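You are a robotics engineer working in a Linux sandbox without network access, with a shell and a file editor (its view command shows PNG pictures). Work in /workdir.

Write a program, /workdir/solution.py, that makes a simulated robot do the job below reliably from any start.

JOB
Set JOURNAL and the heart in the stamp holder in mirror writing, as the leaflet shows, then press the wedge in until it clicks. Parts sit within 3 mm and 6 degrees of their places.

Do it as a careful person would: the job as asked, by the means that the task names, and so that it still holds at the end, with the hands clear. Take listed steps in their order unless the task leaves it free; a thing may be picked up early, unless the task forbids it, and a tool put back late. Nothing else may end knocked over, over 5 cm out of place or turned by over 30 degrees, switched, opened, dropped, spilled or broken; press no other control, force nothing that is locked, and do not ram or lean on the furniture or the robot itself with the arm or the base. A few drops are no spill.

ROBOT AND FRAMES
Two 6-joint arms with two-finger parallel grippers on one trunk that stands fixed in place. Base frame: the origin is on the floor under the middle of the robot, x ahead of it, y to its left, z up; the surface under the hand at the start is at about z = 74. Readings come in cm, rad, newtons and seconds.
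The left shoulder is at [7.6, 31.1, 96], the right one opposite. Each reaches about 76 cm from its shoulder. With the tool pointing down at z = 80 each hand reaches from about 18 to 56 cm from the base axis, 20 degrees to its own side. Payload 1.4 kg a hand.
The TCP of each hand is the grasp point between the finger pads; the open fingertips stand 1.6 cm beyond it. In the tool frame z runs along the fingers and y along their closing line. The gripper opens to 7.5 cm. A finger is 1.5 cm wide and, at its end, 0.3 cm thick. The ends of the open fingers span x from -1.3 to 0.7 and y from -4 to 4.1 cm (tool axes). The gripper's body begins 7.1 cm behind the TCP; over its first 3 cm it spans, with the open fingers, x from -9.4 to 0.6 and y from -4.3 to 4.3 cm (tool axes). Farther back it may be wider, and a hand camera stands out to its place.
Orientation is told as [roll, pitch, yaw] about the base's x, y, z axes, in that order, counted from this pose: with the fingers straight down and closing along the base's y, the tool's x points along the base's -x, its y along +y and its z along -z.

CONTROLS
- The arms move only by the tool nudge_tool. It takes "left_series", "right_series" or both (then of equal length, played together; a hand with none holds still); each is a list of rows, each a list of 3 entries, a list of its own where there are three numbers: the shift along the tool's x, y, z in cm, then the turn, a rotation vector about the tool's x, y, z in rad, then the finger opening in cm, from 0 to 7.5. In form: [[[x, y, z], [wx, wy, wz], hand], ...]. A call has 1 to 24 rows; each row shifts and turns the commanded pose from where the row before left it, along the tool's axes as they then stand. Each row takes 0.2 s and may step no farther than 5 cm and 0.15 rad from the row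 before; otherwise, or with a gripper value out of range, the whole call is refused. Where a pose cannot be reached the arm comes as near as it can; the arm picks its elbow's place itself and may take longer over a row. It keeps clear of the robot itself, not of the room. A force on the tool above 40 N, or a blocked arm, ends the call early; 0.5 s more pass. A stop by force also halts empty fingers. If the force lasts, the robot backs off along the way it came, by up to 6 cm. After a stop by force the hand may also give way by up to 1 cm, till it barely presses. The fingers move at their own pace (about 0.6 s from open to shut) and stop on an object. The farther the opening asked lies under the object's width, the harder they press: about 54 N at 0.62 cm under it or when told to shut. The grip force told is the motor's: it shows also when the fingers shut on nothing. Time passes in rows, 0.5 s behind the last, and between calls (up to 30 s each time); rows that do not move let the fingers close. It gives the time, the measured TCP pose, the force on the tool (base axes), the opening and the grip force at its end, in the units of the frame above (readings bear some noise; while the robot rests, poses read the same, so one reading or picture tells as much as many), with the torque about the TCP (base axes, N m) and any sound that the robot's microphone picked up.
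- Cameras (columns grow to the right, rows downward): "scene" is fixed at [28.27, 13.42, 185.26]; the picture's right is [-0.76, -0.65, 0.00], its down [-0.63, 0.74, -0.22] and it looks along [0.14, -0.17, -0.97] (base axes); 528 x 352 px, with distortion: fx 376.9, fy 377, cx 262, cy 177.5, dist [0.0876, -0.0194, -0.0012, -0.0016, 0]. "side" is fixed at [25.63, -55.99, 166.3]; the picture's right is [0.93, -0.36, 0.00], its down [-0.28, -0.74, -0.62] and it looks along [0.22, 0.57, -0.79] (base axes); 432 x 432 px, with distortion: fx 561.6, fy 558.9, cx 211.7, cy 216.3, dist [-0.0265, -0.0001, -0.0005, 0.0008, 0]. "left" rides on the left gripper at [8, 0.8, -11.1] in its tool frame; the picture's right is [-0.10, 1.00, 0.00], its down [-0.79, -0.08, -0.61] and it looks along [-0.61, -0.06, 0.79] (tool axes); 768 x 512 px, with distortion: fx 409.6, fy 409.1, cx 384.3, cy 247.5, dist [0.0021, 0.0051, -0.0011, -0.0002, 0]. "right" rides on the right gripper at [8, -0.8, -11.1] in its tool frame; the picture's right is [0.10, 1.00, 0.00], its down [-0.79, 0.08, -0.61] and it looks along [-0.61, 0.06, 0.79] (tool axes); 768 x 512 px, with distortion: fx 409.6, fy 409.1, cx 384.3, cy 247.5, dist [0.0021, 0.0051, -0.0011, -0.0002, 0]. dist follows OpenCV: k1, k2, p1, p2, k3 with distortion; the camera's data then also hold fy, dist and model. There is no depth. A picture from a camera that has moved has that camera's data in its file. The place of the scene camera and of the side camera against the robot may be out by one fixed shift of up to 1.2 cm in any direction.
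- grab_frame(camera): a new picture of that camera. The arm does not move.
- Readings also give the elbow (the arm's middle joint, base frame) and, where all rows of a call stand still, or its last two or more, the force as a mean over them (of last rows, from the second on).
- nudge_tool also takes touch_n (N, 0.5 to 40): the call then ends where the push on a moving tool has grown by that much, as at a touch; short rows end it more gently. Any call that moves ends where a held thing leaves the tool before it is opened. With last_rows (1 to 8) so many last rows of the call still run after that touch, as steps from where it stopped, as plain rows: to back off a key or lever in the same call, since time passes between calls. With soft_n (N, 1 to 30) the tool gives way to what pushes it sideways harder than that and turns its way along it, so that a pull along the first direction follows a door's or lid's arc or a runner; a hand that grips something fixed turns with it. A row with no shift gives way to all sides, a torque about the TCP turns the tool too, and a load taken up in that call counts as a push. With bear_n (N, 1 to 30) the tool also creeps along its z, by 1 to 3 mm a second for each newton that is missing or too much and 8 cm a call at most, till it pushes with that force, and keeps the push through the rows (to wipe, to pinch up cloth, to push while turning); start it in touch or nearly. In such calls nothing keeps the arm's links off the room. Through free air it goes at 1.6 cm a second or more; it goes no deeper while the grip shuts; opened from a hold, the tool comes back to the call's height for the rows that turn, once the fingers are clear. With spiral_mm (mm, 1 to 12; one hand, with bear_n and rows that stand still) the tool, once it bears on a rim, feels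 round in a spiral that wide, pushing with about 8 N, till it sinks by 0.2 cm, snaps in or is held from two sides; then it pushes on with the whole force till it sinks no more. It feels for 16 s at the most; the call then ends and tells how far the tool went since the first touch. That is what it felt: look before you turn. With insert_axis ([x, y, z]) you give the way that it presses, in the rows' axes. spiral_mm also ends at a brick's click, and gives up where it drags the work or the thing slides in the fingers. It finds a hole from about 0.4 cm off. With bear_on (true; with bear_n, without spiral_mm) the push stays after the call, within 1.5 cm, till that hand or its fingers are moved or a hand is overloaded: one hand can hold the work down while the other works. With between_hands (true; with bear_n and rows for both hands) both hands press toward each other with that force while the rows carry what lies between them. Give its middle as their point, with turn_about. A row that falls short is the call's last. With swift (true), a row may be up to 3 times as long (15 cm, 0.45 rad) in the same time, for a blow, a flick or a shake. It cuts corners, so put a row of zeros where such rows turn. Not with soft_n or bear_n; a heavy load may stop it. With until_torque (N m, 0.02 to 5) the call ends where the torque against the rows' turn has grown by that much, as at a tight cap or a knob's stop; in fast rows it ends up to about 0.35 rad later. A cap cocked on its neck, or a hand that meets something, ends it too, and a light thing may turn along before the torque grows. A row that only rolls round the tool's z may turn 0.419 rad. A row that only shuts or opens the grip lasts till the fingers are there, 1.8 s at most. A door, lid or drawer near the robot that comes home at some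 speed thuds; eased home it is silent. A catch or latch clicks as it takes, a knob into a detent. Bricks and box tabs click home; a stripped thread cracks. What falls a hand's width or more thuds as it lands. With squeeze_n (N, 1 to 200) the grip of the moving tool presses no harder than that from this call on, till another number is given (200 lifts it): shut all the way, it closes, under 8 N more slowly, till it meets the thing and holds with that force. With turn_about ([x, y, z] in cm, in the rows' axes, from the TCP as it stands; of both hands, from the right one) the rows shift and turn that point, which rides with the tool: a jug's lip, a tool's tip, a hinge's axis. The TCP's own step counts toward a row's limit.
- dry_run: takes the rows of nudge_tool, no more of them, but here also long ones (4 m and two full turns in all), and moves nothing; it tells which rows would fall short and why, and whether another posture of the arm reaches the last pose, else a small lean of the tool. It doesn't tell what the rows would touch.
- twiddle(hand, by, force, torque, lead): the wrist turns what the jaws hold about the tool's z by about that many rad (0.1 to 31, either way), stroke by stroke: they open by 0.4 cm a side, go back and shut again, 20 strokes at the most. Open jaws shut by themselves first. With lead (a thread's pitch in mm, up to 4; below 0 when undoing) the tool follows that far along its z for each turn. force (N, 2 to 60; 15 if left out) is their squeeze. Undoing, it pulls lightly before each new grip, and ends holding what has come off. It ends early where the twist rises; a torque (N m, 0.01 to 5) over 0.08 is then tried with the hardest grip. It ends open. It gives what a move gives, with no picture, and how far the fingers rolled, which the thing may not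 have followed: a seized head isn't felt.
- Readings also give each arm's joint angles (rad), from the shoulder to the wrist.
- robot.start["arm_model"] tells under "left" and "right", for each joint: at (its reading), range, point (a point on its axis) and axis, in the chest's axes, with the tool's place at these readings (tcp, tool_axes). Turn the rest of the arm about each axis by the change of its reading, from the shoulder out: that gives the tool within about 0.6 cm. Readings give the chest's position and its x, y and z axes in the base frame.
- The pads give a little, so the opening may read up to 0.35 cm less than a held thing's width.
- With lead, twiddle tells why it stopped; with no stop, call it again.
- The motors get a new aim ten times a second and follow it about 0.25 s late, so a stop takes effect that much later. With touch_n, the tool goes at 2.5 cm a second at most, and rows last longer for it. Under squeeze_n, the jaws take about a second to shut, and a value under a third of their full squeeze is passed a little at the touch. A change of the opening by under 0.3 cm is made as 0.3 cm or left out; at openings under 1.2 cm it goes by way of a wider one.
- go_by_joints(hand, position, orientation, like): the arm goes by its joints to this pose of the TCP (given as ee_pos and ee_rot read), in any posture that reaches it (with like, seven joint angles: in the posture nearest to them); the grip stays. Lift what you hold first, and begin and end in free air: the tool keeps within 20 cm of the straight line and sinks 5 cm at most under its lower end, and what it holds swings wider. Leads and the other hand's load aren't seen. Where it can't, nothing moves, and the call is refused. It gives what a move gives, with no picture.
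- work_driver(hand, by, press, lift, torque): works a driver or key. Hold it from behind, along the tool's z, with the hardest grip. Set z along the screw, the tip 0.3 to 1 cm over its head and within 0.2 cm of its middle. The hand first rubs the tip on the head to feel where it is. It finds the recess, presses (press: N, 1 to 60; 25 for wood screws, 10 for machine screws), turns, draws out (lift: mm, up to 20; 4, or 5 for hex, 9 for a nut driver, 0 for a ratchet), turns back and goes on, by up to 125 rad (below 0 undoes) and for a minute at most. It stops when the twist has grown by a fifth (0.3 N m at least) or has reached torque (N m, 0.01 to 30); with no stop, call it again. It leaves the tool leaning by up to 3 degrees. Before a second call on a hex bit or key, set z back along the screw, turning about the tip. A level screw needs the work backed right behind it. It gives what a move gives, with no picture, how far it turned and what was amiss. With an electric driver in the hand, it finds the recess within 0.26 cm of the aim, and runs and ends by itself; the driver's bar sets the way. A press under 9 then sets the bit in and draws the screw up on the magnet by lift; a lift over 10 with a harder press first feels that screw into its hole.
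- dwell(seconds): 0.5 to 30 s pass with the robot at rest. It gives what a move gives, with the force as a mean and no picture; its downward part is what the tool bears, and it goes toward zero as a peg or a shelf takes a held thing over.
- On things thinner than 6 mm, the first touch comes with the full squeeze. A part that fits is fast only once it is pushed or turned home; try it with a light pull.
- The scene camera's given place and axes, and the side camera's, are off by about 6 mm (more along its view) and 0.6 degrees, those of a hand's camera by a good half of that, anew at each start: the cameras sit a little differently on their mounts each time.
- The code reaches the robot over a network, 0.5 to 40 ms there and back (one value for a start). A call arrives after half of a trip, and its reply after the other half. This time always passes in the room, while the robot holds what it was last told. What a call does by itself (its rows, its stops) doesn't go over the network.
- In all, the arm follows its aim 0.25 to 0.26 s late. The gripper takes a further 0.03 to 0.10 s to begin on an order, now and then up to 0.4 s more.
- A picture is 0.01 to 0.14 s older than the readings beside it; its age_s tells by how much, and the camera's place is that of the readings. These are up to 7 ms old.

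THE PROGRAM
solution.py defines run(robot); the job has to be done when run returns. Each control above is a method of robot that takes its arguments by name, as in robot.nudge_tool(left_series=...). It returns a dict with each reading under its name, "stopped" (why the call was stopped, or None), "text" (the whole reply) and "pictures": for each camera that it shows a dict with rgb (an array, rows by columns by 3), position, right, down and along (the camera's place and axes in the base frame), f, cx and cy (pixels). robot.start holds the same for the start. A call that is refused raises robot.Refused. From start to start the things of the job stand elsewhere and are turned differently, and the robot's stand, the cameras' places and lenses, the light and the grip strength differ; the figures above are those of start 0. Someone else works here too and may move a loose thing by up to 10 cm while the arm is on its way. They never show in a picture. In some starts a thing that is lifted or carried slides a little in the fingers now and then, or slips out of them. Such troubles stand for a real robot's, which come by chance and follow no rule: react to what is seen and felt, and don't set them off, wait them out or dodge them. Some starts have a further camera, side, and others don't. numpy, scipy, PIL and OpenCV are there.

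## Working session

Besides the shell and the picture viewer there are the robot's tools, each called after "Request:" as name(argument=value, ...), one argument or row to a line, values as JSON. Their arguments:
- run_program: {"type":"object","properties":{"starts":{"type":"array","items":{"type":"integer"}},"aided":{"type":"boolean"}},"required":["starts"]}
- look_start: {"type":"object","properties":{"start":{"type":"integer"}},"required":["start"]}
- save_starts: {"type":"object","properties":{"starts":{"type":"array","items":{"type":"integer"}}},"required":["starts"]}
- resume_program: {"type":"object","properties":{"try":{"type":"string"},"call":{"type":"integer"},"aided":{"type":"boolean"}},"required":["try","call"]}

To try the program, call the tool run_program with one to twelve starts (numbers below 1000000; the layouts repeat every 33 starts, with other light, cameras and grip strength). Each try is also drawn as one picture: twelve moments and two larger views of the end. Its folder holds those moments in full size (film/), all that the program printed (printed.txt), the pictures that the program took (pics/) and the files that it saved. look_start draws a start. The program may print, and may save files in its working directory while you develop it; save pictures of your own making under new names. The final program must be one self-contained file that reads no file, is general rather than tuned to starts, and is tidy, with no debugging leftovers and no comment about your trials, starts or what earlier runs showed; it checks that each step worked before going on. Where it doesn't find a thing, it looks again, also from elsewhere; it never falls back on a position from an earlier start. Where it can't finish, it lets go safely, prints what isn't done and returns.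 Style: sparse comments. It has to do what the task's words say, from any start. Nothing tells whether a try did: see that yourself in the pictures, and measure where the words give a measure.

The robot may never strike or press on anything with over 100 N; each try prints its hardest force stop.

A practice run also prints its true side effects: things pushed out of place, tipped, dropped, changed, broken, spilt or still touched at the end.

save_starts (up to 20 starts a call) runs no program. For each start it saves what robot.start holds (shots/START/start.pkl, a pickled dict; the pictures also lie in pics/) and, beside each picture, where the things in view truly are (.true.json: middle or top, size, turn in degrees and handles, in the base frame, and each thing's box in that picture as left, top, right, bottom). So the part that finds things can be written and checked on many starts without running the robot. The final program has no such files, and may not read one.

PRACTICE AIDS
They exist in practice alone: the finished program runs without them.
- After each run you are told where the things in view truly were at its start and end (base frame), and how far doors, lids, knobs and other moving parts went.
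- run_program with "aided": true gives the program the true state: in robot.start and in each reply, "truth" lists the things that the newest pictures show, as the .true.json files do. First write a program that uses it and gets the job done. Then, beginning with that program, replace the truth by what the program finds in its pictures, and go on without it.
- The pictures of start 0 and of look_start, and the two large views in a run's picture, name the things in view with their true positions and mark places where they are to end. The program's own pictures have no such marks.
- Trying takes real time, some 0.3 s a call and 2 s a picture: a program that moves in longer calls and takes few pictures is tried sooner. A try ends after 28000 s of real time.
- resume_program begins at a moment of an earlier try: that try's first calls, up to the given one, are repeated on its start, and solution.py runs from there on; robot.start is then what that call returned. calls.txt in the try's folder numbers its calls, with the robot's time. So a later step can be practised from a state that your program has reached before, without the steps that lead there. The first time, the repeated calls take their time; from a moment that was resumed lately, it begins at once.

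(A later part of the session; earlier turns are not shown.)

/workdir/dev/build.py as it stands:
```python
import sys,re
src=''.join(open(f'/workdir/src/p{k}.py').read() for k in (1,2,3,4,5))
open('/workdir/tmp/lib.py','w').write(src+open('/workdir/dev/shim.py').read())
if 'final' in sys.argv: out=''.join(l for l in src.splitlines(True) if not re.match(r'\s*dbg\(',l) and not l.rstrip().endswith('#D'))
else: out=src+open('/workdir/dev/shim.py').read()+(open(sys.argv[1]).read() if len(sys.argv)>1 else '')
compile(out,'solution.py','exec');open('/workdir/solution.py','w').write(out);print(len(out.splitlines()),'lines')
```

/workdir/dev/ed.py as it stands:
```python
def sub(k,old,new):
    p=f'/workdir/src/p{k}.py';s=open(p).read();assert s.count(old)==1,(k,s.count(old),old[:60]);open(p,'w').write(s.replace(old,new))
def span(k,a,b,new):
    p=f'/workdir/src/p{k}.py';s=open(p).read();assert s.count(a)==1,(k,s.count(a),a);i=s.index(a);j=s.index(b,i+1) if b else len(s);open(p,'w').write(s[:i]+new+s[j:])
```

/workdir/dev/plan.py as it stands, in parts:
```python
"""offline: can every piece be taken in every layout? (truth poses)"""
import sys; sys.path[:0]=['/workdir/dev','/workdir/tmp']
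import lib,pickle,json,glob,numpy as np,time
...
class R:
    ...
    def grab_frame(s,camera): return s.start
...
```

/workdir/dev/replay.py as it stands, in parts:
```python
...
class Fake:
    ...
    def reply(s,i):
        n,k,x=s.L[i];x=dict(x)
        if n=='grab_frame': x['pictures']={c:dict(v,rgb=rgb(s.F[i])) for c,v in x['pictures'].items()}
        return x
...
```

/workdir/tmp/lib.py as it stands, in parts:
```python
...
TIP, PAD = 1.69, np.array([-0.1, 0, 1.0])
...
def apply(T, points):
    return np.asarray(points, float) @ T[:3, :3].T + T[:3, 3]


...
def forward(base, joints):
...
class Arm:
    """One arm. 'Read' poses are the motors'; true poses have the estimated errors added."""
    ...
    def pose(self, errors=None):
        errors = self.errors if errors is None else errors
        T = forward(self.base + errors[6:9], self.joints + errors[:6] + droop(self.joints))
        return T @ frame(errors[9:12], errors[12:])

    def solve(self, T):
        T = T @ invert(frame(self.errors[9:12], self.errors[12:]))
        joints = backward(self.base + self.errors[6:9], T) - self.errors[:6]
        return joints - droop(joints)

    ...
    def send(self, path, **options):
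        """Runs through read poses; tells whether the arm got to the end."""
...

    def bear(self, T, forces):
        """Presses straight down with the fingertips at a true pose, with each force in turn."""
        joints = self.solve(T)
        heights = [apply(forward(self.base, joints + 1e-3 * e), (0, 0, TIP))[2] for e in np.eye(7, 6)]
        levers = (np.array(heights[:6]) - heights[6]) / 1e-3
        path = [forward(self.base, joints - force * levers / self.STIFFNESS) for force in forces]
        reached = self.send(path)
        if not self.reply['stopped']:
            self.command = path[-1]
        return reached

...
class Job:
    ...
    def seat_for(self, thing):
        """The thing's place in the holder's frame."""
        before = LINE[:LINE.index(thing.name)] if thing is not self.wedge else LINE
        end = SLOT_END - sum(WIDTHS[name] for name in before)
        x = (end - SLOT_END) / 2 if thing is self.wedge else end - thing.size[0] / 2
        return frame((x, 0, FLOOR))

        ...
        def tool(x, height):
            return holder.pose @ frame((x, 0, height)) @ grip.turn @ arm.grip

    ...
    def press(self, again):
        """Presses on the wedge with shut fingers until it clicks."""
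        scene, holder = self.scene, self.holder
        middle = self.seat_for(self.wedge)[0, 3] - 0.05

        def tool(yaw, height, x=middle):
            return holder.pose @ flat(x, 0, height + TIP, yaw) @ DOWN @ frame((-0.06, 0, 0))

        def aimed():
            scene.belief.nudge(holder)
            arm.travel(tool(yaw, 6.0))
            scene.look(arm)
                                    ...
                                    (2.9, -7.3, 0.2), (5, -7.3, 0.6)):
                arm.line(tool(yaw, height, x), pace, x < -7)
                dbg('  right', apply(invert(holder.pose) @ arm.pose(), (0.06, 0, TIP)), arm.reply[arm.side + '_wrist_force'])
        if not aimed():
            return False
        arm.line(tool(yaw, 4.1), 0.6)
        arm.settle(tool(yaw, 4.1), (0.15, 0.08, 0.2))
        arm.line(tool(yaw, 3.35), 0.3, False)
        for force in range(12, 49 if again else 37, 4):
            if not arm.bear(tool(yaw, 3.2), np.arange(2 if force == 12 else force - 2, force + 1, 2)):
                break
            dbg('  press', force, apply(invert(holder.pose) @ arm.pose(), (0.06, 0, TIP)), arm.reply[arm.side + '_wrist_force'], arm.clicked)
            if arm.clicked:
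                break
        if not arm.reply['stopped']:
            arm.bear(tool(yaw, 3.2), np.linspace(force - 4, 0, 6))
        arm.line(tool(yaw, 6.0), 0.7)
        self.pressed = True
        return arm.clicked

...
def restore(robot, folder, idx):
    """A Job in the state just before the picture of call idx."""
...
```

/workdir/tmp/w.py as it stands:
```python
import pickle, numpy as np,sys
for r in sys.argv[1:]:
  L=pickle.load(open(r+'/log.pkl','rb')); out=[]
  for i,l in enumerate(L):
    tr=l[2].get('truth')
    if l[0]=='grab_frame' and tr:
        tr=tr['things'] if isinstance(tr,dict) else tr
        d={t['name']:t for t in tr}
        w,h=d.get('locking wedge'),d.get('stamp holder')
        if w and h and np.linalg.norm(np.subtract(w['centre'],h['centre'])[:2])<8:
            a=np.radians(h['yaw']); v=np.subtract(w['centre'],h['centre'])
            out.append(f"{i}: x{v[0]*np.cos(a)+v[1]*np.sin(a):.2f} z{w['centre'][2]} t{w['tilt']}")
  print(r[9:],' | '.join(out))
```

Request:
resume_program(
  try="023_start64",
  call=293,
  aided=true,
)

```text
start 64: the program ran to its end; ended at 460 s after 25 calls; force stops 0; side effects: none; picture: runs/027_start64/film.png
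truly, at the start (base frame, cm): stamp holder middle [58.4, -2.5, 75.0], turned -86.0 degrees; letter j block middle [54.9, 12.6, 75.6], turned -87.0 degrees; letter o block middle [48.9, 12.3, 75.6], turned -87.0 degrees; letter u block middle [51.6, -18.5, 75.6], turned -127.0 degrees; letter r block middle [56.4, -22.1, 75.6], turned -127.0 degrees; letter n block middle [48.6, 17.8, 75.6], turned -87.0 degrees; letter a block middle [54.3, 23.6, 75.6], turned -87.0 degrees; letter l block middle [48.3, 23.3, 75.6], turned -87.0 degrees; heart block middle [48.3, -22.9, 75.6], turned -127.0 degrees; locking wedge middle [45.0, -27.3, 75.5], turned -127.0 degrees; letter t block middle [49.8, -30.9, 75.6], turned -127.0 degrees; letter s block middle [53.1, -26.5, 75.6], turned -127.0 degrees; white type tray middle [50.7, -24.7, 74.4], turned -127.0 degrees; grey type tray middle [51.6, 17.9, 74.4], turned -87.0 degrees; letter e block middle [54.6, 18.1, 75.6], turned -87.0 degrees
truly, at the end (base frame, cm): stamp holder middle [29.2, -2.3, 75.0], turned -91.0 degrees; letter j block middle [29.0, -8.7, 76.2], turned -91.0 degrees; letter o block middle [29.1, -7.2, 76.2], turned -91.0 degrees; letter u block middle [29.1, -5.6, 76.2], turned -91.0 degrees; letter r block middle [29.1, -3.9, 76.2], turned -91.0 degrees; letter n block middle [29.2, -2.3, 76.2], turned -91.0 degrees; letter a block middle [29.2, -0.7, 76.2], turned -91.0 degrees; letter l block middle [29.2, 0.8, 76.2], turned -91.0 degrees; heart block middle [29.3, 2.3, 76.2], turned -91.0 degrees; locking wedge middle [29.3, 4.0, 76.1], turned -91.0 degrees; letter t block middle [49.8, -30.9, 75.6], turned -127.0 degrees; white type tray middle [50.7, -24.7, 74.4], turned -127.0 degrees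; letter s block middle [53.1, -26.5, 75.6], turned -127.0 degrees; grey type tray middle [51.6, 17.9, 74.4], turned -87.0 degrees
  2    holder 0.77 189 ends 20 22 True 68.10 68.24
  2    wedge top 0.67
  2  look left ho0.8 J@6.40,0.07 O@4.90,0.03 U@3.26,-0.02 R@1.62,0.00 N@-0.03,0.02 A@-1.67,-0.03 L@-3.11,-0.07 heart@-4.62,0.03 wedge@-6.18,0.00 w [ 0.    0.   -0.01]
  3   right [-8.47  0.12  5.02] [2.1, -3.0, -1.2]
  4   right [-8.36  0.04  3.02] [-0.4, -0.8, 1.0]
  5   right [-8.31 -0.04  2.4 ] [-0.3, 2.2, 1.7]
  6   right [-6.76 -0.03  2.65] [-1.9, 1.8, -0.2]
  7   right [-7.44  0.05  2.9 ] [1.4, -0.7, -2.1]
  8   right [-7.36 -0.09  5.05] [-0.3, -0.1, -0.3]
 10    holder 0.72 218 ends 18 21 True 64.37 67.23
 10    wedge top 1.00
 10  look left ho0.7 J@6.41,0.04 O@4.97,0.06 U@3.26,0.01 R@1.69,0.03 N@-0.02,-0.02 A@-1.60,-0.00 L@-3.10,-0.05 heart@-4.61,0.04 wedge@-6.18,0.00 w [-0.    0.   -0.01]
 13   press 12 [-6.42 -0.03  3.25] [0.1, -0.8, 11.2] False
 14   press 16 [-6.47 -0.03  3.2 ] [-2.3, 1.1, 15.1] False
 15   press 20 [-6.47 -0.03  3.14] [1.6, -1.4, 20.0] False
 16 HEARD ['heard: snap']
 16   press 24 [-6.53 -0.1   2.98] [0.9, -2.8, 21.8] True
True
 21    holder 0.85 223 ends 22 22 True 74.17 68.68
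 21    wedge top 1.00
 21  look right ho0.9 J@6.35,0.03 O@4.90,0.06 U@3.25,0.01 R@1.60,0.03 N@-0.06,-0.02 A@-1.71,0.00 L@-3.16,-0.04 heart@-4.61,0.06 wedge@-6.18,0.00 w [-0.   -0.01 -0.  ]
calls 23 real 27
```

```bash
cd /workdir && python tmp/w.py runs/027_start64
```

```text
start64 2: x-6.30 z76.2 t24 | 10: x-6.30 z76.2 t0 | 21: x-6.30 z76.1 t0
```

```bash
cd /workdir && python dev/build.py
```

```text
1690 lines
```

Request:
run_program(
  starts=[66,67,68,69,70,73,74,75,77,78],
  aided=true,
)

```text
start 66: the program ran to its end; ended at 460 s after 322 calls; force stops 0; side effects: none; picture: runs/028_start66/film.png
truly, at the start (base frame, cm): stamp holder middle [67.7, 3.2, 75.0], turned -88.0 degrees; letter j block middle [57.5, 17.7, 75.6], turned -53.0 degrees; letter o block middle [52.7, 14.1, 75.6], turned -53.0 degrees; letter u block middle [45.1, -17.8, 75.6], turned -56.0 degrees; letter r block middle [50.1, -14.4, 75.6], turned -56.0 degrees; letter n block middle [49.4, 18.5, 75.6], turned -53.0 degrees; letter a block middle [50.8, 26.5, 75.6], turned -53.0 degrees; letter l block middle [46.1, 22.9, 75.6], turned -53.0 degrees; heart block middle [48.2, -22.3, 75.6], turned -56.0 degrees; locking wedge middle [51.2, -26.9, 75.5], turned -56.0 degrees; letter e block middle [54.2, 22.1, 75.6], turned -53.0 degrees; grey type tray middle [51.8, 20.3, 74.4], turned -53.0 degrees; white type tray middle [50.6, -20.7, 74.4], turned -56.0 degrees; letter t block middle [56.2, -23.5, 75.6], turned -56.0 degrees
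truly, at the end (base frame, cm): stamp holder middle [30.7, 1.2, 75.0], turned -90.0 degrees; letter j block middle [30.7, -5.2, 76.2], turned -90.0 degrees; letter o block middle [30.7, -3.7, 76.2], turned -90.0 degrees; letter u block middle [30.7, -2.1, 76.2], turned -90.0 degrees; letter r block middle [30.7, -0.5, 76.2], turned -90.0 degrees; letter n block middle [30.7, 1.2, 76.2], turned -90.0 degrees; letter a block middle [30.7, 2.8, 76.2], turned -90.0 degrees; letter l block middle [30.7, 4.3, 76.2], turned -90.0 degrees; heart block middle [30.7, 5.8, 76.2], turned -90.0 degrees; locking wedge middle [30.7, 7.4, 76.1], turned 90.0 degrees; white type tray middle [50.6, -20.7, 74.4], turned -56.0 degrees; letter e block middle [54.2, 22.1, 75.6], turned -53.0 degrees; grey type tray middle [51.8, 20.3, 74.4], turned -53.0 degrees; letter t block middle [56.2, -23.5, 75.6], turned -56.0 degrees; letter s block middle [53.1, -19.0, 75.6], turned -56.0 degrees
done
calls 323 real 384

start 67: the program ran to its end; ended at 37 s after 17 calls; force stops 0; side effects: none; picture: runs/028_start67/film.png
truly, at the start (base frame, cm): stamp holder middle [49.2, 13.3, 75.0], turned 22.0 degrees; letter j block middle [54.2, 25.7, 75.6], turned -82.0 degrees; letter o block middle [48.3, 24.8, 75.6], turned -82.0 degrees; letter u block middle [39.3, -4.2, 75.6], turned -61.0 degrees; letter r block middle [44.6, -1.3, 75.6], turned -61.0 degrees; letter n block middle [47.4, 30.2, 75.6], turned -82.0 degrees; letter a block middle [52.6, 36.5, 75.6], turned -82.0 degrees; letter l block middle [46.6, 35.7, 75.6], turned -82.0 degrees; heart block middle [42.0, -9.0, 75.6], turned -61.0 degrees; locking wedge middle [44.7, -13.8, 75.5], turned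 -61.0 degrees; letter t block middle [49.9, -10.9, 75.6], turned -61.0 degrees; grey type tray middle [50.4, 30.7, 74.4], turned -82.0 degrees; white type tray middle [44.6, -7.5, 74.4], turned -61.0 degrees; letter e block middle [53.4, 31.1, 75.6], turned -82.0 degrees; letter s block middle [47.2, -6.1, 75.6], turned -61.0 degrees
truly, at the end (base frame, cm): stamp holder middle [49.2, 13.3, 75.0], turned 22.0 degrees; letter j block middle [54.2, 25.7, 75.6], turned -82.0 degrees; letter o block middle [48.3, 24.8, 75.6], turned -82.0 degrees; letter u block middle [39.3, -4.2, 75.6], turned -61.0 degrees; letter r block middle [44.6, -1.3, 75.6], turned -61.0 degrees; letter n block middle [47.4, 30.2, 75.6], turned -82.0 degrees; letter a block middle [52.6, 36.5, 75.6], turned -82.0 degrees; letter l block middle [46.6, 35.7, 75.6], turned -82.0 degrees; heart block middle [42.0, -9.0, 75.6], turned -61.0 degrees; locking wedge middle [44.7, -13.8, 75.5], turned -61.0 degrees; grey type tray middle [50.4, 30.7, 74.4], turned -82.0 degrees; letter e block middle [53.4, 31.1, 75.6], turned -82.0 degrees
stopped: no room for the holder within reach
not done: set the J, set the O, set the U, set the R, set the N, set the A, set the L, set the heart, set the wedge, press the wedge in
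calls 18 real 24

start 68: the program ran to its end; ended at 466 s after 305 calls; force stops 0; side effects: none; picture: runs/028_start68/film.png
truly, at the start (base frame, cm): stamp holder middle [55.2, -7.9, 75.0], turned -91.0 degrees; letter j block middle [41.8, 19.5, 75.6], turned -127.0 degrees; letter o block middle [37.1, 23.2, 75.6], turned -127.0 degrees; letter u block middle [40.7, -15.8, 75.6], turned -103.0 degrees; letter r block middle [46.6, -17.1, 75.6], turned -103.0 degrees; letter n block middle [40.4, 27.6, 75.6], turned -127.0 degrees; letter a block middle [48.5, 28.3, 75.6], turned -127.0 degrees; letter l block middle [43.7, 31.9, 75.6], turned -127.0 degrees; heart block middle [39.5, -21.1, 75.6], turned -103.0 degrees; locking wedge middle [38.3, -26.5, 75.5], turned -103.0 degrees; letter e block middle [45.2, 23.9, 75.6], turned -127.0 degrees; grey type tray middle [42.8, 25.7, 74.4], turned -127.0 degrees; white type tray middle [42.5, -21.8, 74.4], turned -103.0 degrees; letter s block middle [45.4, -22.4, 75.6], turned -103.0 degrees; letter t block middle [44.2, -27.8, 75.6], turned -103.0 degrees
truly, at the end (base frame, cm): stamp holder middle [31.4, -2.1, 75.0], turned -90.0 degrees; letter j block middle [31.4, -8.4, 76.2], turned -90.0 degrees; letter o block middle [31.5, -6.9, 76.2], turned -90.0 degrees; letter u block middle [31.4, -5.2, 76.2], turned -90.0 degrees; letter r block middle [31.4, -3.6, 76.2], turned -90.0 degrees; letter n block middle [31.5, -2.0, 76.2], turned -90.0 degrees; letter a block middle [31.4, -0.3, 76.2], turned -90.0 degrees; letter l block middle [31.4, 1.2, 76.2], turned -90.0 degrees; heart block middle [31.4, 2.6, 76.2], turned -90.0 degrees; locking wedge middle [31.5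, 4.2, 76.1], turned 90.0 degrees; letter t block middle [44.2, -27.8, 75.6], turned -103.0 degrees; grey type tray middle [42.8, 25.7, 74.4], turned -127.0 degrees; letter e block middle [45.2, 23.9, 75.6], turned -127.0 degrees; white type tray middle [42.5, -21.8, 74.4], turned -103.0 degrees; letter s block middle [45.4, -22.4, 75.6], turned -103.0 degrees
done
calls 306 real 380

start 69: the program ran to its end; ended at 481 s after 323 calls; force stops 0; side effects: none; picture: runs/028_start69/film.png
truly, at the start (base frame, cm): stamp holder middle [49.8, 0.0, 75.0], turned 56.0 degrees; letter j block middle [51.8, 18.5, 75.6], turned -110.0 degrees; letter o block middle [46.1, 20.6, 75.6], turned -110.0 degrees; letter u block middle [51.7, -17.8, 75.6], turned -95.0 degrees; letter r block middle [57.6, -18.4, 75.6], turned -95.0 degrees; letter n block middle [48.0, 25.7, 75.6], turned -110.0 degrees; letter a block middle [55.6, 28.8, 75.6], turned -110.0 degrees; letter l block middle [49.9, 30.9, 75.6], turned -110.0 degrees; heart block middle [51.2, -23.3, 75.6], turned -95.0 degrees; locking wedge middle [50.7, -28.8, 75.5], turned -95.0 degrees; letter t block middle [56.6, -29.3, 75.6], turned -95.0 degrees; grey type tray middle [50.9, 24.7, 74.4], turned -110.0 degrees; white type tray middle [54.2, -23.6, 74.4], turned -95.0 degrees; letter e block middle [53.7, 23.7, 75.6], turned -110.0 degrees; letter s block middle [57.1, -23.9, 75.6], turned -95.0 degrees
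truly, at the end (base frame, cm): stamp holder middle [31.7, -2.3, 75.0], turned -90.0 degrees; letter j block middle [31.7, -8.6, 76.2], turned -90.0 degrees; letter o block middle [31.7, -7.2, 76.2], turned -90.0 degrees; letter u block middle [31.7, -5.5, 76.2], turned -90.0 degrees; letter r block middle [31.7, -3.9, 76.2], turned -90.0 degrees; letter n block middle [31.7, -2.2, 76.2], turned -90.0 degrees; letter a block middle [31.7, -0.6, 76.2], turned -90.0 degrees; letter l block middle [31.7, 0.9, 76.2], turned -90.0 degrees; heart block middle [31.6, 2.4, 76.2], turned -90.0 degrees; locking wedge middle [31.6, 3.9, 76.1], turned 90.0 degrees; grey type tray middle [50.9, 24.7, 74.4], turned -110.0 degrees; letter t block middle [56.6, -29.3, 75.6], turned -95.0 degrees; letter e block middle [53.7, 23.7, 75.6], turned -110.0 degrees; white type tray middle [54.2, -23.6, 74.4], turned -95.0 degrees; letter s block middle [57.1, -23.9, 75.6], turned -95.0 degrees
done
calls 324 real 407

start 70: the program ran to its end; ended at 439 s after 286 calls; force stops 0; side effects: none; picture: runs/028_start70/film.png
truly, at the start (base frame, cm): stamp holder middle [56.4, 2.2, 75.0], turned -174.0 degrees; letter j block middle [48.1, 15.4, 75.6], turned -125.0 degrees; letter o block middle [43.2, 18.8, 75.6], turned -125.0 degrees; letter u block middle [36.4, -16.5, 75.6], turned -69.0 degrees; letter r block middle [42.0, -14.4, 75.6], turned -69.0 degrees; letter n block middle [46.3, 23.3, 75.6], turned -125.0 degrees; letter a block middle [54.4, 24.4, 75.6], turned -125.0 degrees; letter l block middle [49.5, 27.8, 75.6], turned -125.0 degrees; heart block middle [38.4, -21.7, 75.6], turned -69.0 degrees; locking wedge middle [40.4,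 -26.8, 75.5], turned -69.0 degrees; letter s block middle [44.0, -19.5, 75.6], turned -69.0 degrees; white type tray middle [41.2, -20.6, 74.4], turned -69.0 degrees; letter t block middle [46.0, -24.6, 75.6], turned -69.0 degrees; grey type tray middle [48.8, 21.6, 74.4], turned -125.0 degrees; letter e block middle [51.3, 19.9, 75.6], turned -125.0 degrees
truly, at the end (base frame, cm): stamp holder middle [31.3, -1.7, 75.0], turned -91.0 degrees; letter j block middle [31.2, -8.0, 76.2], turned -91.0 degrees; letter o block middle [31.2, -6.6, 76.2], turned -91.0 degrees; letter u block middle [31.2, -4.9, 76.2], turned -91.0 degrees; letter r block middle [31.2, -3.3, 76.2], turned -91.0 degrees; letter n block middle [31.3, -1.6, 76.2], turned -91.0 degrees; letter a block middle [31.3, 0.0, 76.2], turned -91.0 degrees; letter l block middle [31.4, 1.5, 76.2], turned -91.0 degrees; heart block middle [31.4, 3.0, 76.2], turned -91.0 degrees; locking wedge middle [31.4, 4.5, 76.1], turned 89.0 degrees; letter t block middle [46.0, -24.6, 75.6], turned -69.0 degrees; white type tray middle [41.2, -20.6, 74.4], turned -69.0 degrees; letter s block middle [44.0, -19.5, 75.6], turned -69.0 degrees; grey type tray middle [48.8, 21.6, 74.4], turned -125.0 degrees; letter e block middle [51.3, 19.9, 75.6], turned -125.0 degrees
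done
calls 287 real 353

start 73: the program ran to its end; ended at 499 s after 325 calls; force stops 0; side effects: none; picture: runs/028_start73/film.png
truly, at the start (base frame, cm): stamp holder middle [57.5, 2.4, 75.0], turned 104.0 degrees; letter j block middle [57.0, 22.4, 75.6], turned -95.0 degrees; letter o block middle [51.0, 23.0, 75.6], turned -95.0 degrees; letter u block middle [42.6, -20.5, 75.6], turned -93.0 degrees; letter r block middle [48.6, -20.7, 75.6], turned -93.0 degrees; letter n block middle [51.5, 28.5, 75.6], turned -95.0 degrees; letter a block middle [58.0, 33.4, 75.6], turned -95.0 degrees; letter l block middle [52.0, 33.9, 75.6], turned -95.0 degrees; heart block middle [42.4, -26.0, 75.6], turned -93.0 degrees; locking wedge middle [42.1, -31.5, 75.5], turned -93.0 degrees; letter t block middle [48.1, -31.7, 75.6], turned -93.0 degrees; white type tray middle [45.4, -26.1, 74.4], turned -93.0 degrees; letter s block middle [48.4, -26.2, 75.6], turned -93.0 degrees; grey type tray middle [54.5, 28.2, 74.4], turned -95.0 degrees
truly, at the end (base frame, cm): stamp holder middle [31.3, -1.4, 75.0], turned -89.0 degrees; letter j block middle [31.4, -7.8, 76.2], turned -89.0 degrees; letter o block middle [31.4, -6.3, 76.2], turned -89.0 degrees; letter u block middle [31.4, -4.7, 76.2], turned -89.0 degrees; letter r block middle [31.3, -3.0, 76.2], turned -89.0 degrees; letter n block middle [31.3, -1.4, 76.2], turned -89.0 degrees; letter a block middle [31.3, 0.2, 76.2], turned -89.0 degrees; letter l block middle [31.2, 1.7, 76.2], turned -89.0 degrees; heart block middle [31.2, 3.2, 76.2], turned -89.0 degrees; locking wedge middle [31.2, 4.9, 76.1], turned 91.0 degrees; letter t block middle [48.1, -31.7, 75.6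], turned -93.0 degrees; white type tray middle [45.4, -26.1, 74.4], turned -93.0 degrees; letter s block middle [48.4, -26.2, 75.6], turned -93.0 degrees; grey type tray middle [54.5, 28.2, 74.4], turned -95.0 degrees; letter e block middle [57.5, 27.9, 75.6], turned -95.0 degrees
done
calls 326 real 407

start 74: the program ran to its end; ended at 500 s after 337 calls; force stops 0; side effects: none; picture: runs/028_start74/film.png
truly, at the start (base frame, cm): stamp holder middle [51.2, 0.3, 75.0], turned -165.0 degrees; letter j block middle [50.6, 14.1, 75.6], turned -89.0 degrees; letter o block middle [44.6, 14.0, 75.6], turned -89.0 degrees; letter u block middle [38.5, -11.0, 75.6], turned -99.0 degrees; letter r block middle [44.4, -11.9, 75.6], turned -99.0 degrees; letter n block middle [44.4, 19.5, 75.6], turned -89.0 degrees; letter a block middle [50.3, 25.1, 75.6], turned -89.0 degrees; letter l block middle [44.3, 25.0, 75.6], turned -89.0 degrees; heart block middle [37.6, -16.4, 75.6], turned -99.0 degrees; locking wedge middle [36.7, -21.8, 75.5], turned -99.0 degrees; grey type tray middle [47.4, 19.5, 74.4], turned -89.0 degrees; letter e block middle [50.4, 19.6, 75.6], turned -89.0 degrees; white type tray middle [40.5, -16.9, 74.4], turned -99.0 degrees; letter s block middle [43.5, -17.4, 75.6], turned -99.0 degrees; letter t block middle [42.6, -22.8, 75.6], turned -99.0 degrees
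truly, at the end (base frame, cm): stamp holder middle [29.4, -1.8, 75.0], turned -91.0 degrees; letter j block middle [29.3, -8.2, 76.2], turned -91.0 degrees; letter o block middle [29.4, -6.7, 76.2], turned -91.0 degrees; letter u block middle [29.4, -5.0, 76.2], turned -91.0 degrees; letter r block middle [29.4, -3.4, 76.2], turned -91.0 degrees; letter n block middle [29.4, -1.8, 76.2], turned -91.0 degrees; letter a block middle [29.5, -0.1, 76.2], turned -91.0 degrees; letter l block middle [29.5, 1.4, 76.2], turned -91.0 degrees; heart block middle [29.5, 2.9, 76.2], turned -91.0 degrees; locking wedge middle [29.5, 4.4, 76.2], turned -91.0 degrees; letter t block middle [42.6, -22.8, 75.6], turned -99.0 degrees; white type tray middle [40.5, -16.9, 74.4], turned -99.0 degrees; letter s block middle [43.5, -17.4, 75.6], turned -99.0 degrees; grey type tray middle [47.4, 19.5, 74.4], turned -89.0 degrees; letter e block middle [50.4, 19.6, 75.6], turned -89.0 degrees
stopped: cannot find the wedge
not done: set the wedge, press the wedge in
calls 338 real 413

start 75: the program ran to its end; ended at 439 s after 297 calls; force stops 0; side effects: none; picture: runs/028_start75/film.png
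truly, at the start (base frame, cm): stamp holder middle [53.2, 1.9, 75.0], turned -142.0 degrees; letter j block middle [48.2, 23.5, 75.6], turned -106.0 degrees; letter o block middle [42.4, 25.2, 75.6], turned -106.0 degrees; letter u block middle [42.5, -16.9, 75.6], turned -72.0 degrees; letter r block middle [48.2, -15.1, 75.6], turned -72.0 degrees; letter n block middle [44.0, 30.4, 75.6], turned -106.0 degrees; letter a block middle [51.3, 34.0, 75.6], turned -106.0 degrees; letter l block middle [45.5, 35.7, 75.6], turned -106.0 degrees; heart block middle [44.2, -22.2, 75.6], turned -72.0 degrees; locking wedge middle [45.9, -27.4, 75.5], turned -72.0 degrees; grey type tray middle [46.8, 29.6, 74.4], turned -106.0 degrees; letter e block middle [49.7, 28.8, 75.6], turned -106.0 degrees; letter t block middle [51.6, -25.5, 75.6], turned -72.0 degrees; white type tray middle [47.0, -21.2, 74.4], turned -72.0 degrees; letter s block middle [49.9, -20.3, 75.6], turned -72.0 degrees
truly, at the end (base frame, cm): stamp holder middle [30.4, -1.8, 75.0], turned -89.0 degrees; letter j block middle [30.6, -8.1, 76.2], turned -89.0 degrees; letter o block middle [30.6, -6.7, 76.2], turned -89.0 degrees; letter u block middle [30.5, -5.0, 76.2], turned -89.0 degrees; letter r block middle [30.5, -3.4, 76.2], turned -89.0 degrees; letter n block middle [30.4, -1.7, 76.2], turned -89.0 degrees; letter a block middle [30.4, -0.1, 76.2], turned -89.0 degrees; letter l block middle [30.4, 1.4, 76.2], turned -89.0 degrees; heart block middle [30.3, 2.9, 76.2], turned -89.0 degrees; locking wedge middle [30.3, 4.5, 76.1], turned 91.0 degrees; grey type tray middle [46.8, 29.6, 74.4], turned -106.0 degrees; letter e block middle [49.7, 28.8, 75.6], turned -106.0 degrees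; letter t block middle [51.6, -25.5, 75.6], turned -72.0 degrees; white type tray middle [47.0, -21.2, 74.4], turned -72.0 degrees; letter s block middle [49.9, -20.3, 75.6], turned -72.0 degrees
done
calls 298 real 366

start 77: the program ran to its end; ended at 514 s after 350 calls; force stops 0; side effects: none; picture: runs/028_start77/film.png
truly, at the start (base frame, cm): stamp holder middle [56.3, -3.6, 75.0], turned -163.0 degrees; letter j block middle [59.9, 17.8, 75.6], turned -60.0 degrees; letter o block middle [54.7, 14.8, 75.6], turned -60.0 degrees; letter u block middle [52.6, -19.9, 75.6], turned -102.0 degrees; letter r block middle [58.5, -21.1, 75.6], turned -102.0 degrees; letter n block middle [52.0, 19.6, 75.6], turned -60.0 degrees; letter a block middle [54.5, 27.4, 75.6], turned -60.0 degrees; letter l block middle [49.3, 24.4, 75.6], turned -60.0 degrees; heart block middle [51.5, -25.3, 75.6], turned -102.0 degrees; locking wedge middle [50.4, -30.7, 75.5], turned -102.0 degrees; letter t block middle [56.3, -31.9, 75.6], turned -102.0 degrees; white type tray middle [54.5, -25.9, 74.4], turned -102.0 degrees; letter s block middle [57.4, -26.5, 75.6], turned -102.0 degrees; grey type tray middle [54.6, 21.1, 74.4], turned -60.0 degrees; letter e block middle [57.2, 22.6, 75.6], turned -60.0 degrees
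truly, at the end (base frame, cm): stamp holder middle [28.9, -2.0, 75.0], turned -91.0 degrees; letter j block middle [28.7, -8.4, 76.2], turned -91.0 degrees; letter o block middle [28.7, -6.9, 76.2], turned -91.0 degrees; letter u block middle [28.8, -5.3, 76.2], turned -91.0 degrees; letter r block middle [28.8, -3.7, 76.2], turned -91.0 degrees; letter n block middle [28.9, -2.0, 76.2], turned -91.0 degrees; letter a block middle [28.9, -0.4, 76.2], turned -91.0 degrees; letter l block middle [28.9, 1.1, 76.2], turned -91.0 degrees; heart block middle [29.0, 2.6, 76.2], turned -91.0 degrees; locking wedge middle [29.0, 4.2, 76.1], turned 89.0 degrees; letter t block middle [56.3, -31.9, 75.6], turned -102.0 degrees; white type tray middle [54.5, -25.9, 74.4], turned -102.0 degrees; letter s block middle [57.4, -26.5, 75.6], turned -102.0 degrees; grey type tray middle [54.6, 21.1, 74.4], turned -60.0 degrees; letter e block middle [57.2, 22.6, 75.6], turned -60.0 degrees
done
calls 351 real 433

start 78: the program ran to its end; ended at 533 s after 349 calls; force stops 0; side effects: none; picture: runs/028_start78/film.png
truly, at the start (base frame, cm): stamp holder middle [52.5, 11.9, 75.0], turned 2.0 degrees; letter j block middle [43.8, 24.1, 75.6], turned -129.0 degrees; letter o block middle [39.2, 27.9, 75.6], turned -129.0 degrees; letter u block middle [47.8, -6.5, 75.6], turned -69.0 degrees; letter r block middle [53.4, -4.4, 75.6], turned -69.0 degrees; letter n block middle [42.7, 32.1, 75.6], turned -129.0 degrees; letter a block middle [50.8, 32.6, 75.6], turned -129.0 degrees; letter l block middle [46.2, 36.4, 75.6], turned -129.0 degrees; heart block middle [49.7, -11.6, 75.6], turned -69.0 degrees; locking wedge middle [51.7, -16.8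, 75.5], turned -69.0 degrees; letter e block middle [47.3, 28.3, 75.6], turned -129.0 degrees; grey type tray middle [45.0, 30.2, 74.4], turned -129.0 degrees; letter t block middle [57.3, -14.6, 75.6], turned -69.0 degrees; white type tray middle [52.5, -10.6, 74.4], turned -69.0 degrees
truly, at the end (base frame, cm): stamp holder middle [30.2, -0.4, 75.0], turned -90.0 degrees; letter j block middle [30.1, -6.8, 76.2], turned -90.0 degrees; letter o block middle [30.1, -5.3, 76.2], turned -90.0 degrees; letter u block middle [30.2, -3.7, 76.2], turned -90.0 degrees; letter r block middle [30.2, -2.0, 76.2], turned -90.0 degrees; letter n block middle [30.2, -0.4, 76.2], turned -90.0 degrees; letter a block middle [30.2, 1.2, 76.2], turned -90.0 degrees; letter l block middle [30.2, 2.7, 76.2], turned -90.0 degrees; heart block middle [30.2, 4.2, 76.2], turned -90.0 degrees; locking wedge middle [30.2, 5.9, 76.1], turned 89.0 degrees; grey type tray middle [45.0, 30.2, 74.4], turned -129.0 degrees; letter e block middle [47.3, 28.3, 75.6], turned -129.0 degrees
done
calls 350 real 434
```

```bash
cd /workdir && python tmp/w.py runs/028_*; grep -A60 'INSERT wedge' runs/028_start74/dbg.txt | grep -v -e ends -e like | cut -c1-150 | head -40; for r in runs/028_*; do echo $r $(grep -c PICK $r/dbg.txt) $(grep -c INSERT $r/dbg.txt) $(grep -c ' find' $r/dbg.txt) $(grep -c SURPRISE $r/dbg.txt) $(grep -e '  press' $r/dbg.txt | tail -1 | cut -c1-120); done
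```

```text
start66 295: x3.70 z79.5 t1 | 299: x-7.00 z77.7 t0 | 309: x-6.20 z76.2 t0 | 312: x-6.20 z76.2 t0 | 321: x-6.20 z76.1 t0
start67 
start68 276: x3.70 z79.6 t1 | 279: x-6.80 z77.7 t0 | 291: x-6.30 z76.2 t0 | 294: x-6.30 z76.2 t0 | 304: x-6.30 z76.1 t0
start69 296: x3.50 z79.5 t0 | 299: x-7.10 z77.5 t1 | 309: x-6.20 z76.2 t0 | 312: x-6.20 z76.2 t0 | 322: x-6.20 z76.1 t0
start70 258: x3.80 z79.7 t1 | 261: x-6.71 z77.7 t1 | 271: x-6.20 z76.2 t0 | 274: x-6.20 z76.2 t0 | 285: x-6.20 z76.1 t0
start73 298: x3.50 z79.8 t1 | 302: x-6.90 z78.0 t5 | 313: x-6.30 z76.2 t0 | 316: x-6.30 z76.2 t0 | 324: x-6.30 z76.1 t0
start74 239: x3.60 z79.6 t0 | 242: x-7.20 z77.8 t1 | 252: x-6.20 z76.2 t0 | 255: x-6.20 z76.2 t0 | 269: x-6.20 z76.2 t0 | 275: x-6.30 z76.2 t1 | 277: x2.10 z80.0 t3 | 280: x-6.80 z78.1 t1 | 290: x-6.20 z76.2 t0 | 293: x-6.20 z76.2 t0 | 296: x-6.20 z76.2 t0 | 299: x-6.20 z76.2 t0 | 301: x-6.20 z76.2 t0 | 303: x-6.20 z76.2 t0 | 305: x-6.20 z76.2 t0 | 307: x-6.20 z76.2 t0 | 309: x-6.20 z76.2 t0 | 311: x-6.20 z76.2 t0 | 313: x-6.20 z76.2 t0 | 315: x-6.20 z76.2 t0 | 317: x-6.20 z76.2 t0 | 319: x-6.20 z76.2 t0 | 321: x-6.20 z76.2 t0 | 323: x-6.20 z76.2 t0 | 326: x-6.20 z76.2 t0 | 328: x-6.20 z76.2 t0 | 330: x-6.20 z76.2 t0 | 332: x-6.20 z76.2 t0 | 334: x-6.20 z76.2 t0 | 336: x-6.20 z76.2 t0
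start75 270: x3.70 z79.7 t2 | 273: x-7.10 z77.8 t2 | 283: x-6.30 z76.2 t0 | 286: x-6.30 z76.2 t0 | 296: x-6.30 z76.1 t0
start77 311: x3.30 z79.9 t1 | 315: x-6.80 z77.8 t1 | 325: x3.40 z79.9 t1 | 328: x-6.70 z77.7 t2 | 337: x-6.20 z76.2 t0 | 340: x-6.20 z76.2 t0 | 349: x-6.20 z76.1 t0
start78 324: x3.70 z79.7 t0 | 327: x-7.20 z77.6 t0 | 336: x-6.20 z76.2 t0 | 339: x-6.20 z76.2 t0 | 348: x-6.30 z76.1 t0
239 INSERT wedge [ 3.69 -0.13  4.6 ] 0.06
241   lower 2.85 [ 0.04 -0.06  0.01] [-0.7, 0.6, 0.6]
242   hand wedge 0.15 41 [-0.04 -0.01  0.   -0.   -0.02 -0.  ]
242  look right ho0.7 L@-3.50,-0.02 heart@-5.20,-0.00 w [-0.    0.    0.01]
242   hover [ 0.06 -0.07  2.8 ]
245   ready [ 0.07 -0.02  2.63]
246   lower 1.60 [ 0.08 -0.    0.01] [0.0, 0.0, 1.1]
246   slid [ 0.43 -0.    1.61] [0.0, 0.0, 1.1]
248   lower 1.12 [0.06 0.03 0.11] [1.1, -0.2, 1.5]
252    wedge top 1.00
252  look right ho0.7 E1.0 wedge@-6.18,0.00 w [ 0.    0.   -0.04]
255    wedge top 1.00
255  look left ho0.8 J@6.43,0.05 O@4.92,-0.02 U@3.27,-0.03 R@1.68,-0.03 N@0.04,-0.03 A@-1.61,-0.03 L@-3.12,-0.03 wedge@-6.18,0.00 w [ 0.    0.   -0.01
258   press 12 [-6.51 -0.01  3.27] [1.6, -0.8, 13.7] False
259   press 16 [-6.58 -0.01  3.21] [-0.7, -0.4, 15.6] False
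260   press 20 [-6.65 -0.02  3.14] [1.3, -0.8, 18.8] False
261   press 24 [-6.67  0.02  3.09] [-0.2, -0.5, 22.8] False
262   press 28 [-6.78  0.03  3.01] [-0.1, -1.1, 27.0] False
263   press 32 [-6.94 -0.11  2.88] [0.8, 0.0, 29.9] False
264   press 36 [-7.06 -0.24  2.56] [0.8, -1.5, 32.2] False
266 PICK heart right [29.62  4.4  75.02] -1.58 tilt 0.00 span 1.80 at [-0.04  0.    3.09]
269    wedge top 1.00
269  look right ho0.7 E1.0 A@-1.55,0.08 L@-3.08,0.08 heart@-4.60,0.08 wedge@-6.18,0.00 w [-0.   -0.   -0.04]
273  at grip [ 0.03 -0.08 -0.07]
274  shut 1.70 [ 0.02 -0.08 -0.08]
275   hand heart 0.84 32 [-0.26 -0.04 -0.11  0.   -0.03 -0.  ]
275    wedge top 1.00
275  look right ho0.8 N@-0.08,0.01 wedge@-6.18,0.00 w [-0.    0.04  0.03]
277   hand heart 0.63 35 [0.15 0.01 0.01 0.   0.07 0.  ]
277    wedge top 0.00
277  look right ho0.8 J@6.38,0.02 O@4.93,0.02 w [-0.    0.    0.01]
277 INSERT heart [3.64 0.03 4.8 ] 0.06
279   lower 2.85 [ 0.02  0.01 -0.07] [0.3, 0.3, 1.1]
280   hand heart 0.66 35 [ 0.  0. -0. -0.  0.  0.]
280  look right ho0.8 N@-0.04,0.02 A@-1.68,0.02 w [ 0.   -0.01  0.01]
280   hover [0.02 0.03 2.74]
282   ready [0.01 0.06 2.73]
283   lower 1.60 [0.08 0.03 0.2 ] [-1.6, -0.8, 0.9]
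285   slid [0.33 0.01 1.49] [0.9, 1.4, -0.5]
286   lower 1.00 [-0.03  0.04  0.02] [-2.0, -1.1, 1.1]
runs/028_start66 13 10 3 0 317 press 16 [-6.45 -0.03 3.14] [-2.7, 1.5, 14.8] True
runs/028_start67 0 0 0 0
runs/028_start68 13 9 4 0 299 press 20 [-6.4 -0.09 3.09] [-1.4, 2.4, 19.8] True
runs/028_start69 13 10 3 0 317 press 20 [-6.44 -0.11 3.04] [1.5, -0.9, 19.0] True
runs/028_start70 11 9 4 0 280 press 24 [-6.44 0.08 3.07] [1.1, 0.2, 22.8] True
runs/028_start73 15 9 5 0 319 press 12 [-6.3 0.14 3.18] [-3.2, 3.4, 10.8] True
runs/028_start74 12 10 21 0 264 press 36 [-7.06 -0.24 2.56] [0.8, -1.5, 32.2] False
runs/028_start75 11 10 4 0 291 press 20 [-6.28 0.08 3.12] [-2.0, 1.1, 19.3] True
runs/028_start77 17 10 4 1 344 press 16 [-6.32 -0.04 3.06] [0.7, -1.2, 14.6] True
runs/028_start78 18 9 6 0 343 press 16 [-6.45 -0.17 3.17] [1.1, -1.9, 15.8] True
```

```bash
cd /workdir && cat > tmp/x6.py <<'E'

_ECHO = True
_bear = Arm.bear
def _b(s, T, forces):
    r = _bear(s, T, forces)
    s.robot.grab_frame(camera=s.side)
    print(np.round(s.reply[s.side + '_joint angles'], 3), s.reply[s.side + '_moment'], s.opening)
    return r
Arm.bear = _b
def _run(robot):
    job, arm = restore(robot, '/workdir/runs/028_start74', 255)
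    print(job.press(False))
E
python dev/build.py tmp/x6.py
```

```text
1702 lines
```

Request:
resume_program(
  try="028_start74",
  call=254,
)

```text
start 74: the program ran to its end; ended at 375 s after 21 calls; force stops 0; side effects: none; picture: runs/029_start74/film.png
truly, at the start (base frame, cm): stamp holder middle [51.2, 0.3, 75.0], turned -165.0 degrees; letter j block middle [50.6, 14.1, 75.6], turned -89.0 degrees; letter o block middle [44.6, 14.0, 75.6], turned -89.0 degrees; letter u block middle [38.5, -11.0, 75.6], turned -99.0 degrees; letter r block middle [44.4, -11.9, 75.6], turned -99.0 degrees; letter n block middle [44.4, 19.5, 75.6], turned -89.0 degrees; letter a block middle [50.3, 25.1, 75.6], turned -89.0 degrees; letter l block middle [44.3, 25.0, 75.6], turned -89.0 degrees; heart block middle [37.6, -16.4, 75.6], turned -99.0 degrees; locking wedge middle [36.7, -21.8, 75.5], turned -99.0 degrees; grey type tray middle [47.4, 19.5, 74.4], turned -89.0 degrees; letter e block middle [50.4, 19.6, 75.6], turned -89.0 degrees; white type tray middle [40.5, -16.9, 74.4], turned -99.0 degrees; letter s block middle [43.5, -17.4, 75.6], turned -99.0 degrees; letter t block middle [42.6, -22.8, 75.6], turned -99.0 degrees
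truly, at the end (base frame, cm): stamp holder middle [29.4, -1.3, 75.0], turned -90.0 degrees; letter j block middle [29.3, -7.7, 76.2], turned -90.0 degrees; letter o block middle [29.3, -6.2, 76.2], turned -90.0 degrees; letter u block middle [29.4, -4.6, 76.2], turned -90.0 degrees; letter r block middle [29.4, -2.9, 76.2], turned -90.0 degrees; letter n block middle [29.4, -1.3, 76.2], turned -90.0 degrees; letter a block middle [29.4, 0.3, 76.2], turned -90.0 degrees; letter l block middle [29.4, 1.8, 76.2], turned -90.0 degrees; heart block middle [29.4, 3.3, 76.2], turned -90.0 degrees; locking wedge middle [29.4, 5.0, 76.1], turned -90.0 degrees; grey type tray middle [47.4, 19.5, 74.4], turned -89.0 degrees; white type tray middle [40.5, -16.9, 74.4], turned -99.0 degrees; letter e block middle [50.4, 19.6, 75.6], turned -89.0 degrees; letter s block middle [43.5, -17.4, 75.6], turned -99.0 degrees; letter t block middle [42.6, -22.8, 75.6], turned -99.0 degrees
  2    holder 0.77 215 ends 15 21 True 63.17 65.09
  2    wedge top 1.00
  2  look left ho0.8 J@6.45,0.00 O@4.93,-0.01 U@3.28,-0.01 R@1.70,-0.02 N@0.05,-0.02 A@-1.59,-0.03 L@-3.11,-0.04 heart@-4.62,-0.04 wedge@-6.18,0.00 w [ 0.    0.   -0.01]
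[0.72 0.6  0.   1.84 0.69 1.52 0.72] [0.06, -0.01, 0.03] 0.0
  7   press 12 [-6.3   0.07  3.28] [2.1, -1.1, 12.8] False
[0.72 0.6  0.   1.84 0.69 1.52 0.72] [0.04, 0.01, -0.02] 0.0
  9   press 16 [-6.31  0.06  3.25] [0.5, -0.6, 15.6] False
[0.72 0.6  0.   1.85 0.69 1.52 0.72] [-0.04, 0.0, -0.05] 0.0
 11   press 20 [-6.41  0.05  3.2 ] [-2.4, 3.0, 18.6] False
[0.72 0.6  0.   1.85 0.69 1.53 0.71] [0.04, 0.0, 0.02] 0.0
 13   press 24 [-6.45  0.09  3.12] [0.4, -1.6, 24.7] False
 14 HEARD ['heard: snap']
[0.72 0.61 0.   1.85 0.68 1.53 0.72] [0.07, 0.06, -0.01] 0.0
 15   press 28 [-6.45  0.12  3.01] [-1.4, -0.4, 26.9] True
[0.72 0.6  0.   1.85 0.69 1.52 0.72] [-0.06, 0.02, -0.02] 0.0
True
calls 19 real 16
```

```bash
cd /workdir && cat > tmp/e1.py <<'E'
import sys; sys.path[:0]=['/workdir/dev']
from ed import *
span(3,"    def bear(self, T, forces):","        reached = self.send(path)",'''    def bear(self, T, way, forces):
        """Presses that way with the fingertips at a true pose, with each force in turn."""
        joints = self.solve(T)
        tips = np.array([apply(forward(self.base, joints + 1e-3 * e), (0, 0, TIP)) for e in np.eye(7, 6)])
        give = (tips[:6] - tips[6]) @ way / 1e-3 / self.STIFFNESS
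        path = [forward(self.base, joints + force * give) for force in forces]
''')
sub(5,"self.seat_for(self.wedge)[0, 3] - 0.05","self.seat_for(self.wedge)[0, 3] + 0.05")
sub(5,"        for force in range(12, 49 if again","        way = holder.pose[:3, :3] @ (0.08, 0, -1)\n        for force in range(12, 49 if again")
sub(5,"arm.bear(tool(yaw, 3.2), np.arange","arm.bear(tool(yaw, 3.2), way, np.arange")
sub(5,"arm.bear(tool(yaw, 3.2), np.linspace","arm.bear(tool(yaw, 3.2), way, np.linspace")
E
python tmp/e1.py; cat dev/plan.py
```

```text
"""offline: can every piece be taken in every layout? (truth poses)"""
import sys; sys.path[:0]=['/workdir/dev','/workdir/tmp']
import lib,pickle,json,glob,numpy as np,time
from lib import *
class R:
    Refused=KeyError
    def __init__(s,k): s.start=pickle.load(open(f'/workdir/shots/{k}/start.pkl','rb'))
    def grab_frame(s,camera): return s.start
def truth(k):
    out={}
    for f in glob.glob(f'/workdir/shots/{k}/pics/*.true.json'):
        for t in json.load(open(f))['things']:
            n=t['name']; n='holder' if 'holder' in n else 'wedge' if 'wedge' in n else 'heart' if 'heart' in n else n.split()[1].upper() if 'letter' in n else n
            out[n]=flat(*t['centre'][:2],t['foot_top_z'][0],np.radians(t['yaw']))
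    return out
def make(k):
    job=Job(R(k)); T=truth(k)
    for n,p in T.items():
        if n in job.things: job.things[n].pose=p
    job.scene.free[:]=1
    for n,p in T.items():
        if 'tray' in n:
            c=((apply(p,[[10,7,0],[-10,7,0],[-10,-7,0],[10,-7,0]])[:,:2]-ZONE[0])*2).round().astype(np.int32); cv2.fillConvexPoly(job.scene.free,c,0)
    return job
if __name__=='__main__':
  for k in map(int,sys.argv[1:]) if len(sys.argv)>1 else range(33):
    job=make(k); log=[]; t0=time.time()
    def pick(thing,grip):
        log.append(f'{thing.name[:2]}:{grip.arm.side[0]}{np.degrees(np.arccos(-grip.tool[2,2])):.0f}'+('e' if grip.span<1.21 and thing is job.holder else '')); grip.arm.held=thing; return True
    def put(arm,pose): arm.held.pose=pose; arm.held=None
    def insert(thing,grip): thing.seat=job.seat_for(thing); thing.pose=job.holder.pose@thing.seat; grip.arm.held=None; log[-1]=log[-1][-2]
    def find(thing): raise Failure('unknown')
    job.pick,job.put,job.insert,job.find=pick,put,insert,find
    for n in LINE+['wedge']:
        try: job.set_piece(job.things[n])
        except Failure as e: log.append(f'FAIL({n} {e})'); job.things[n].seat=job.seat_for(job.things[n])
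    print(k,' '.join(log),f'{time.time()-t0:.0f}s',flush=True)
```

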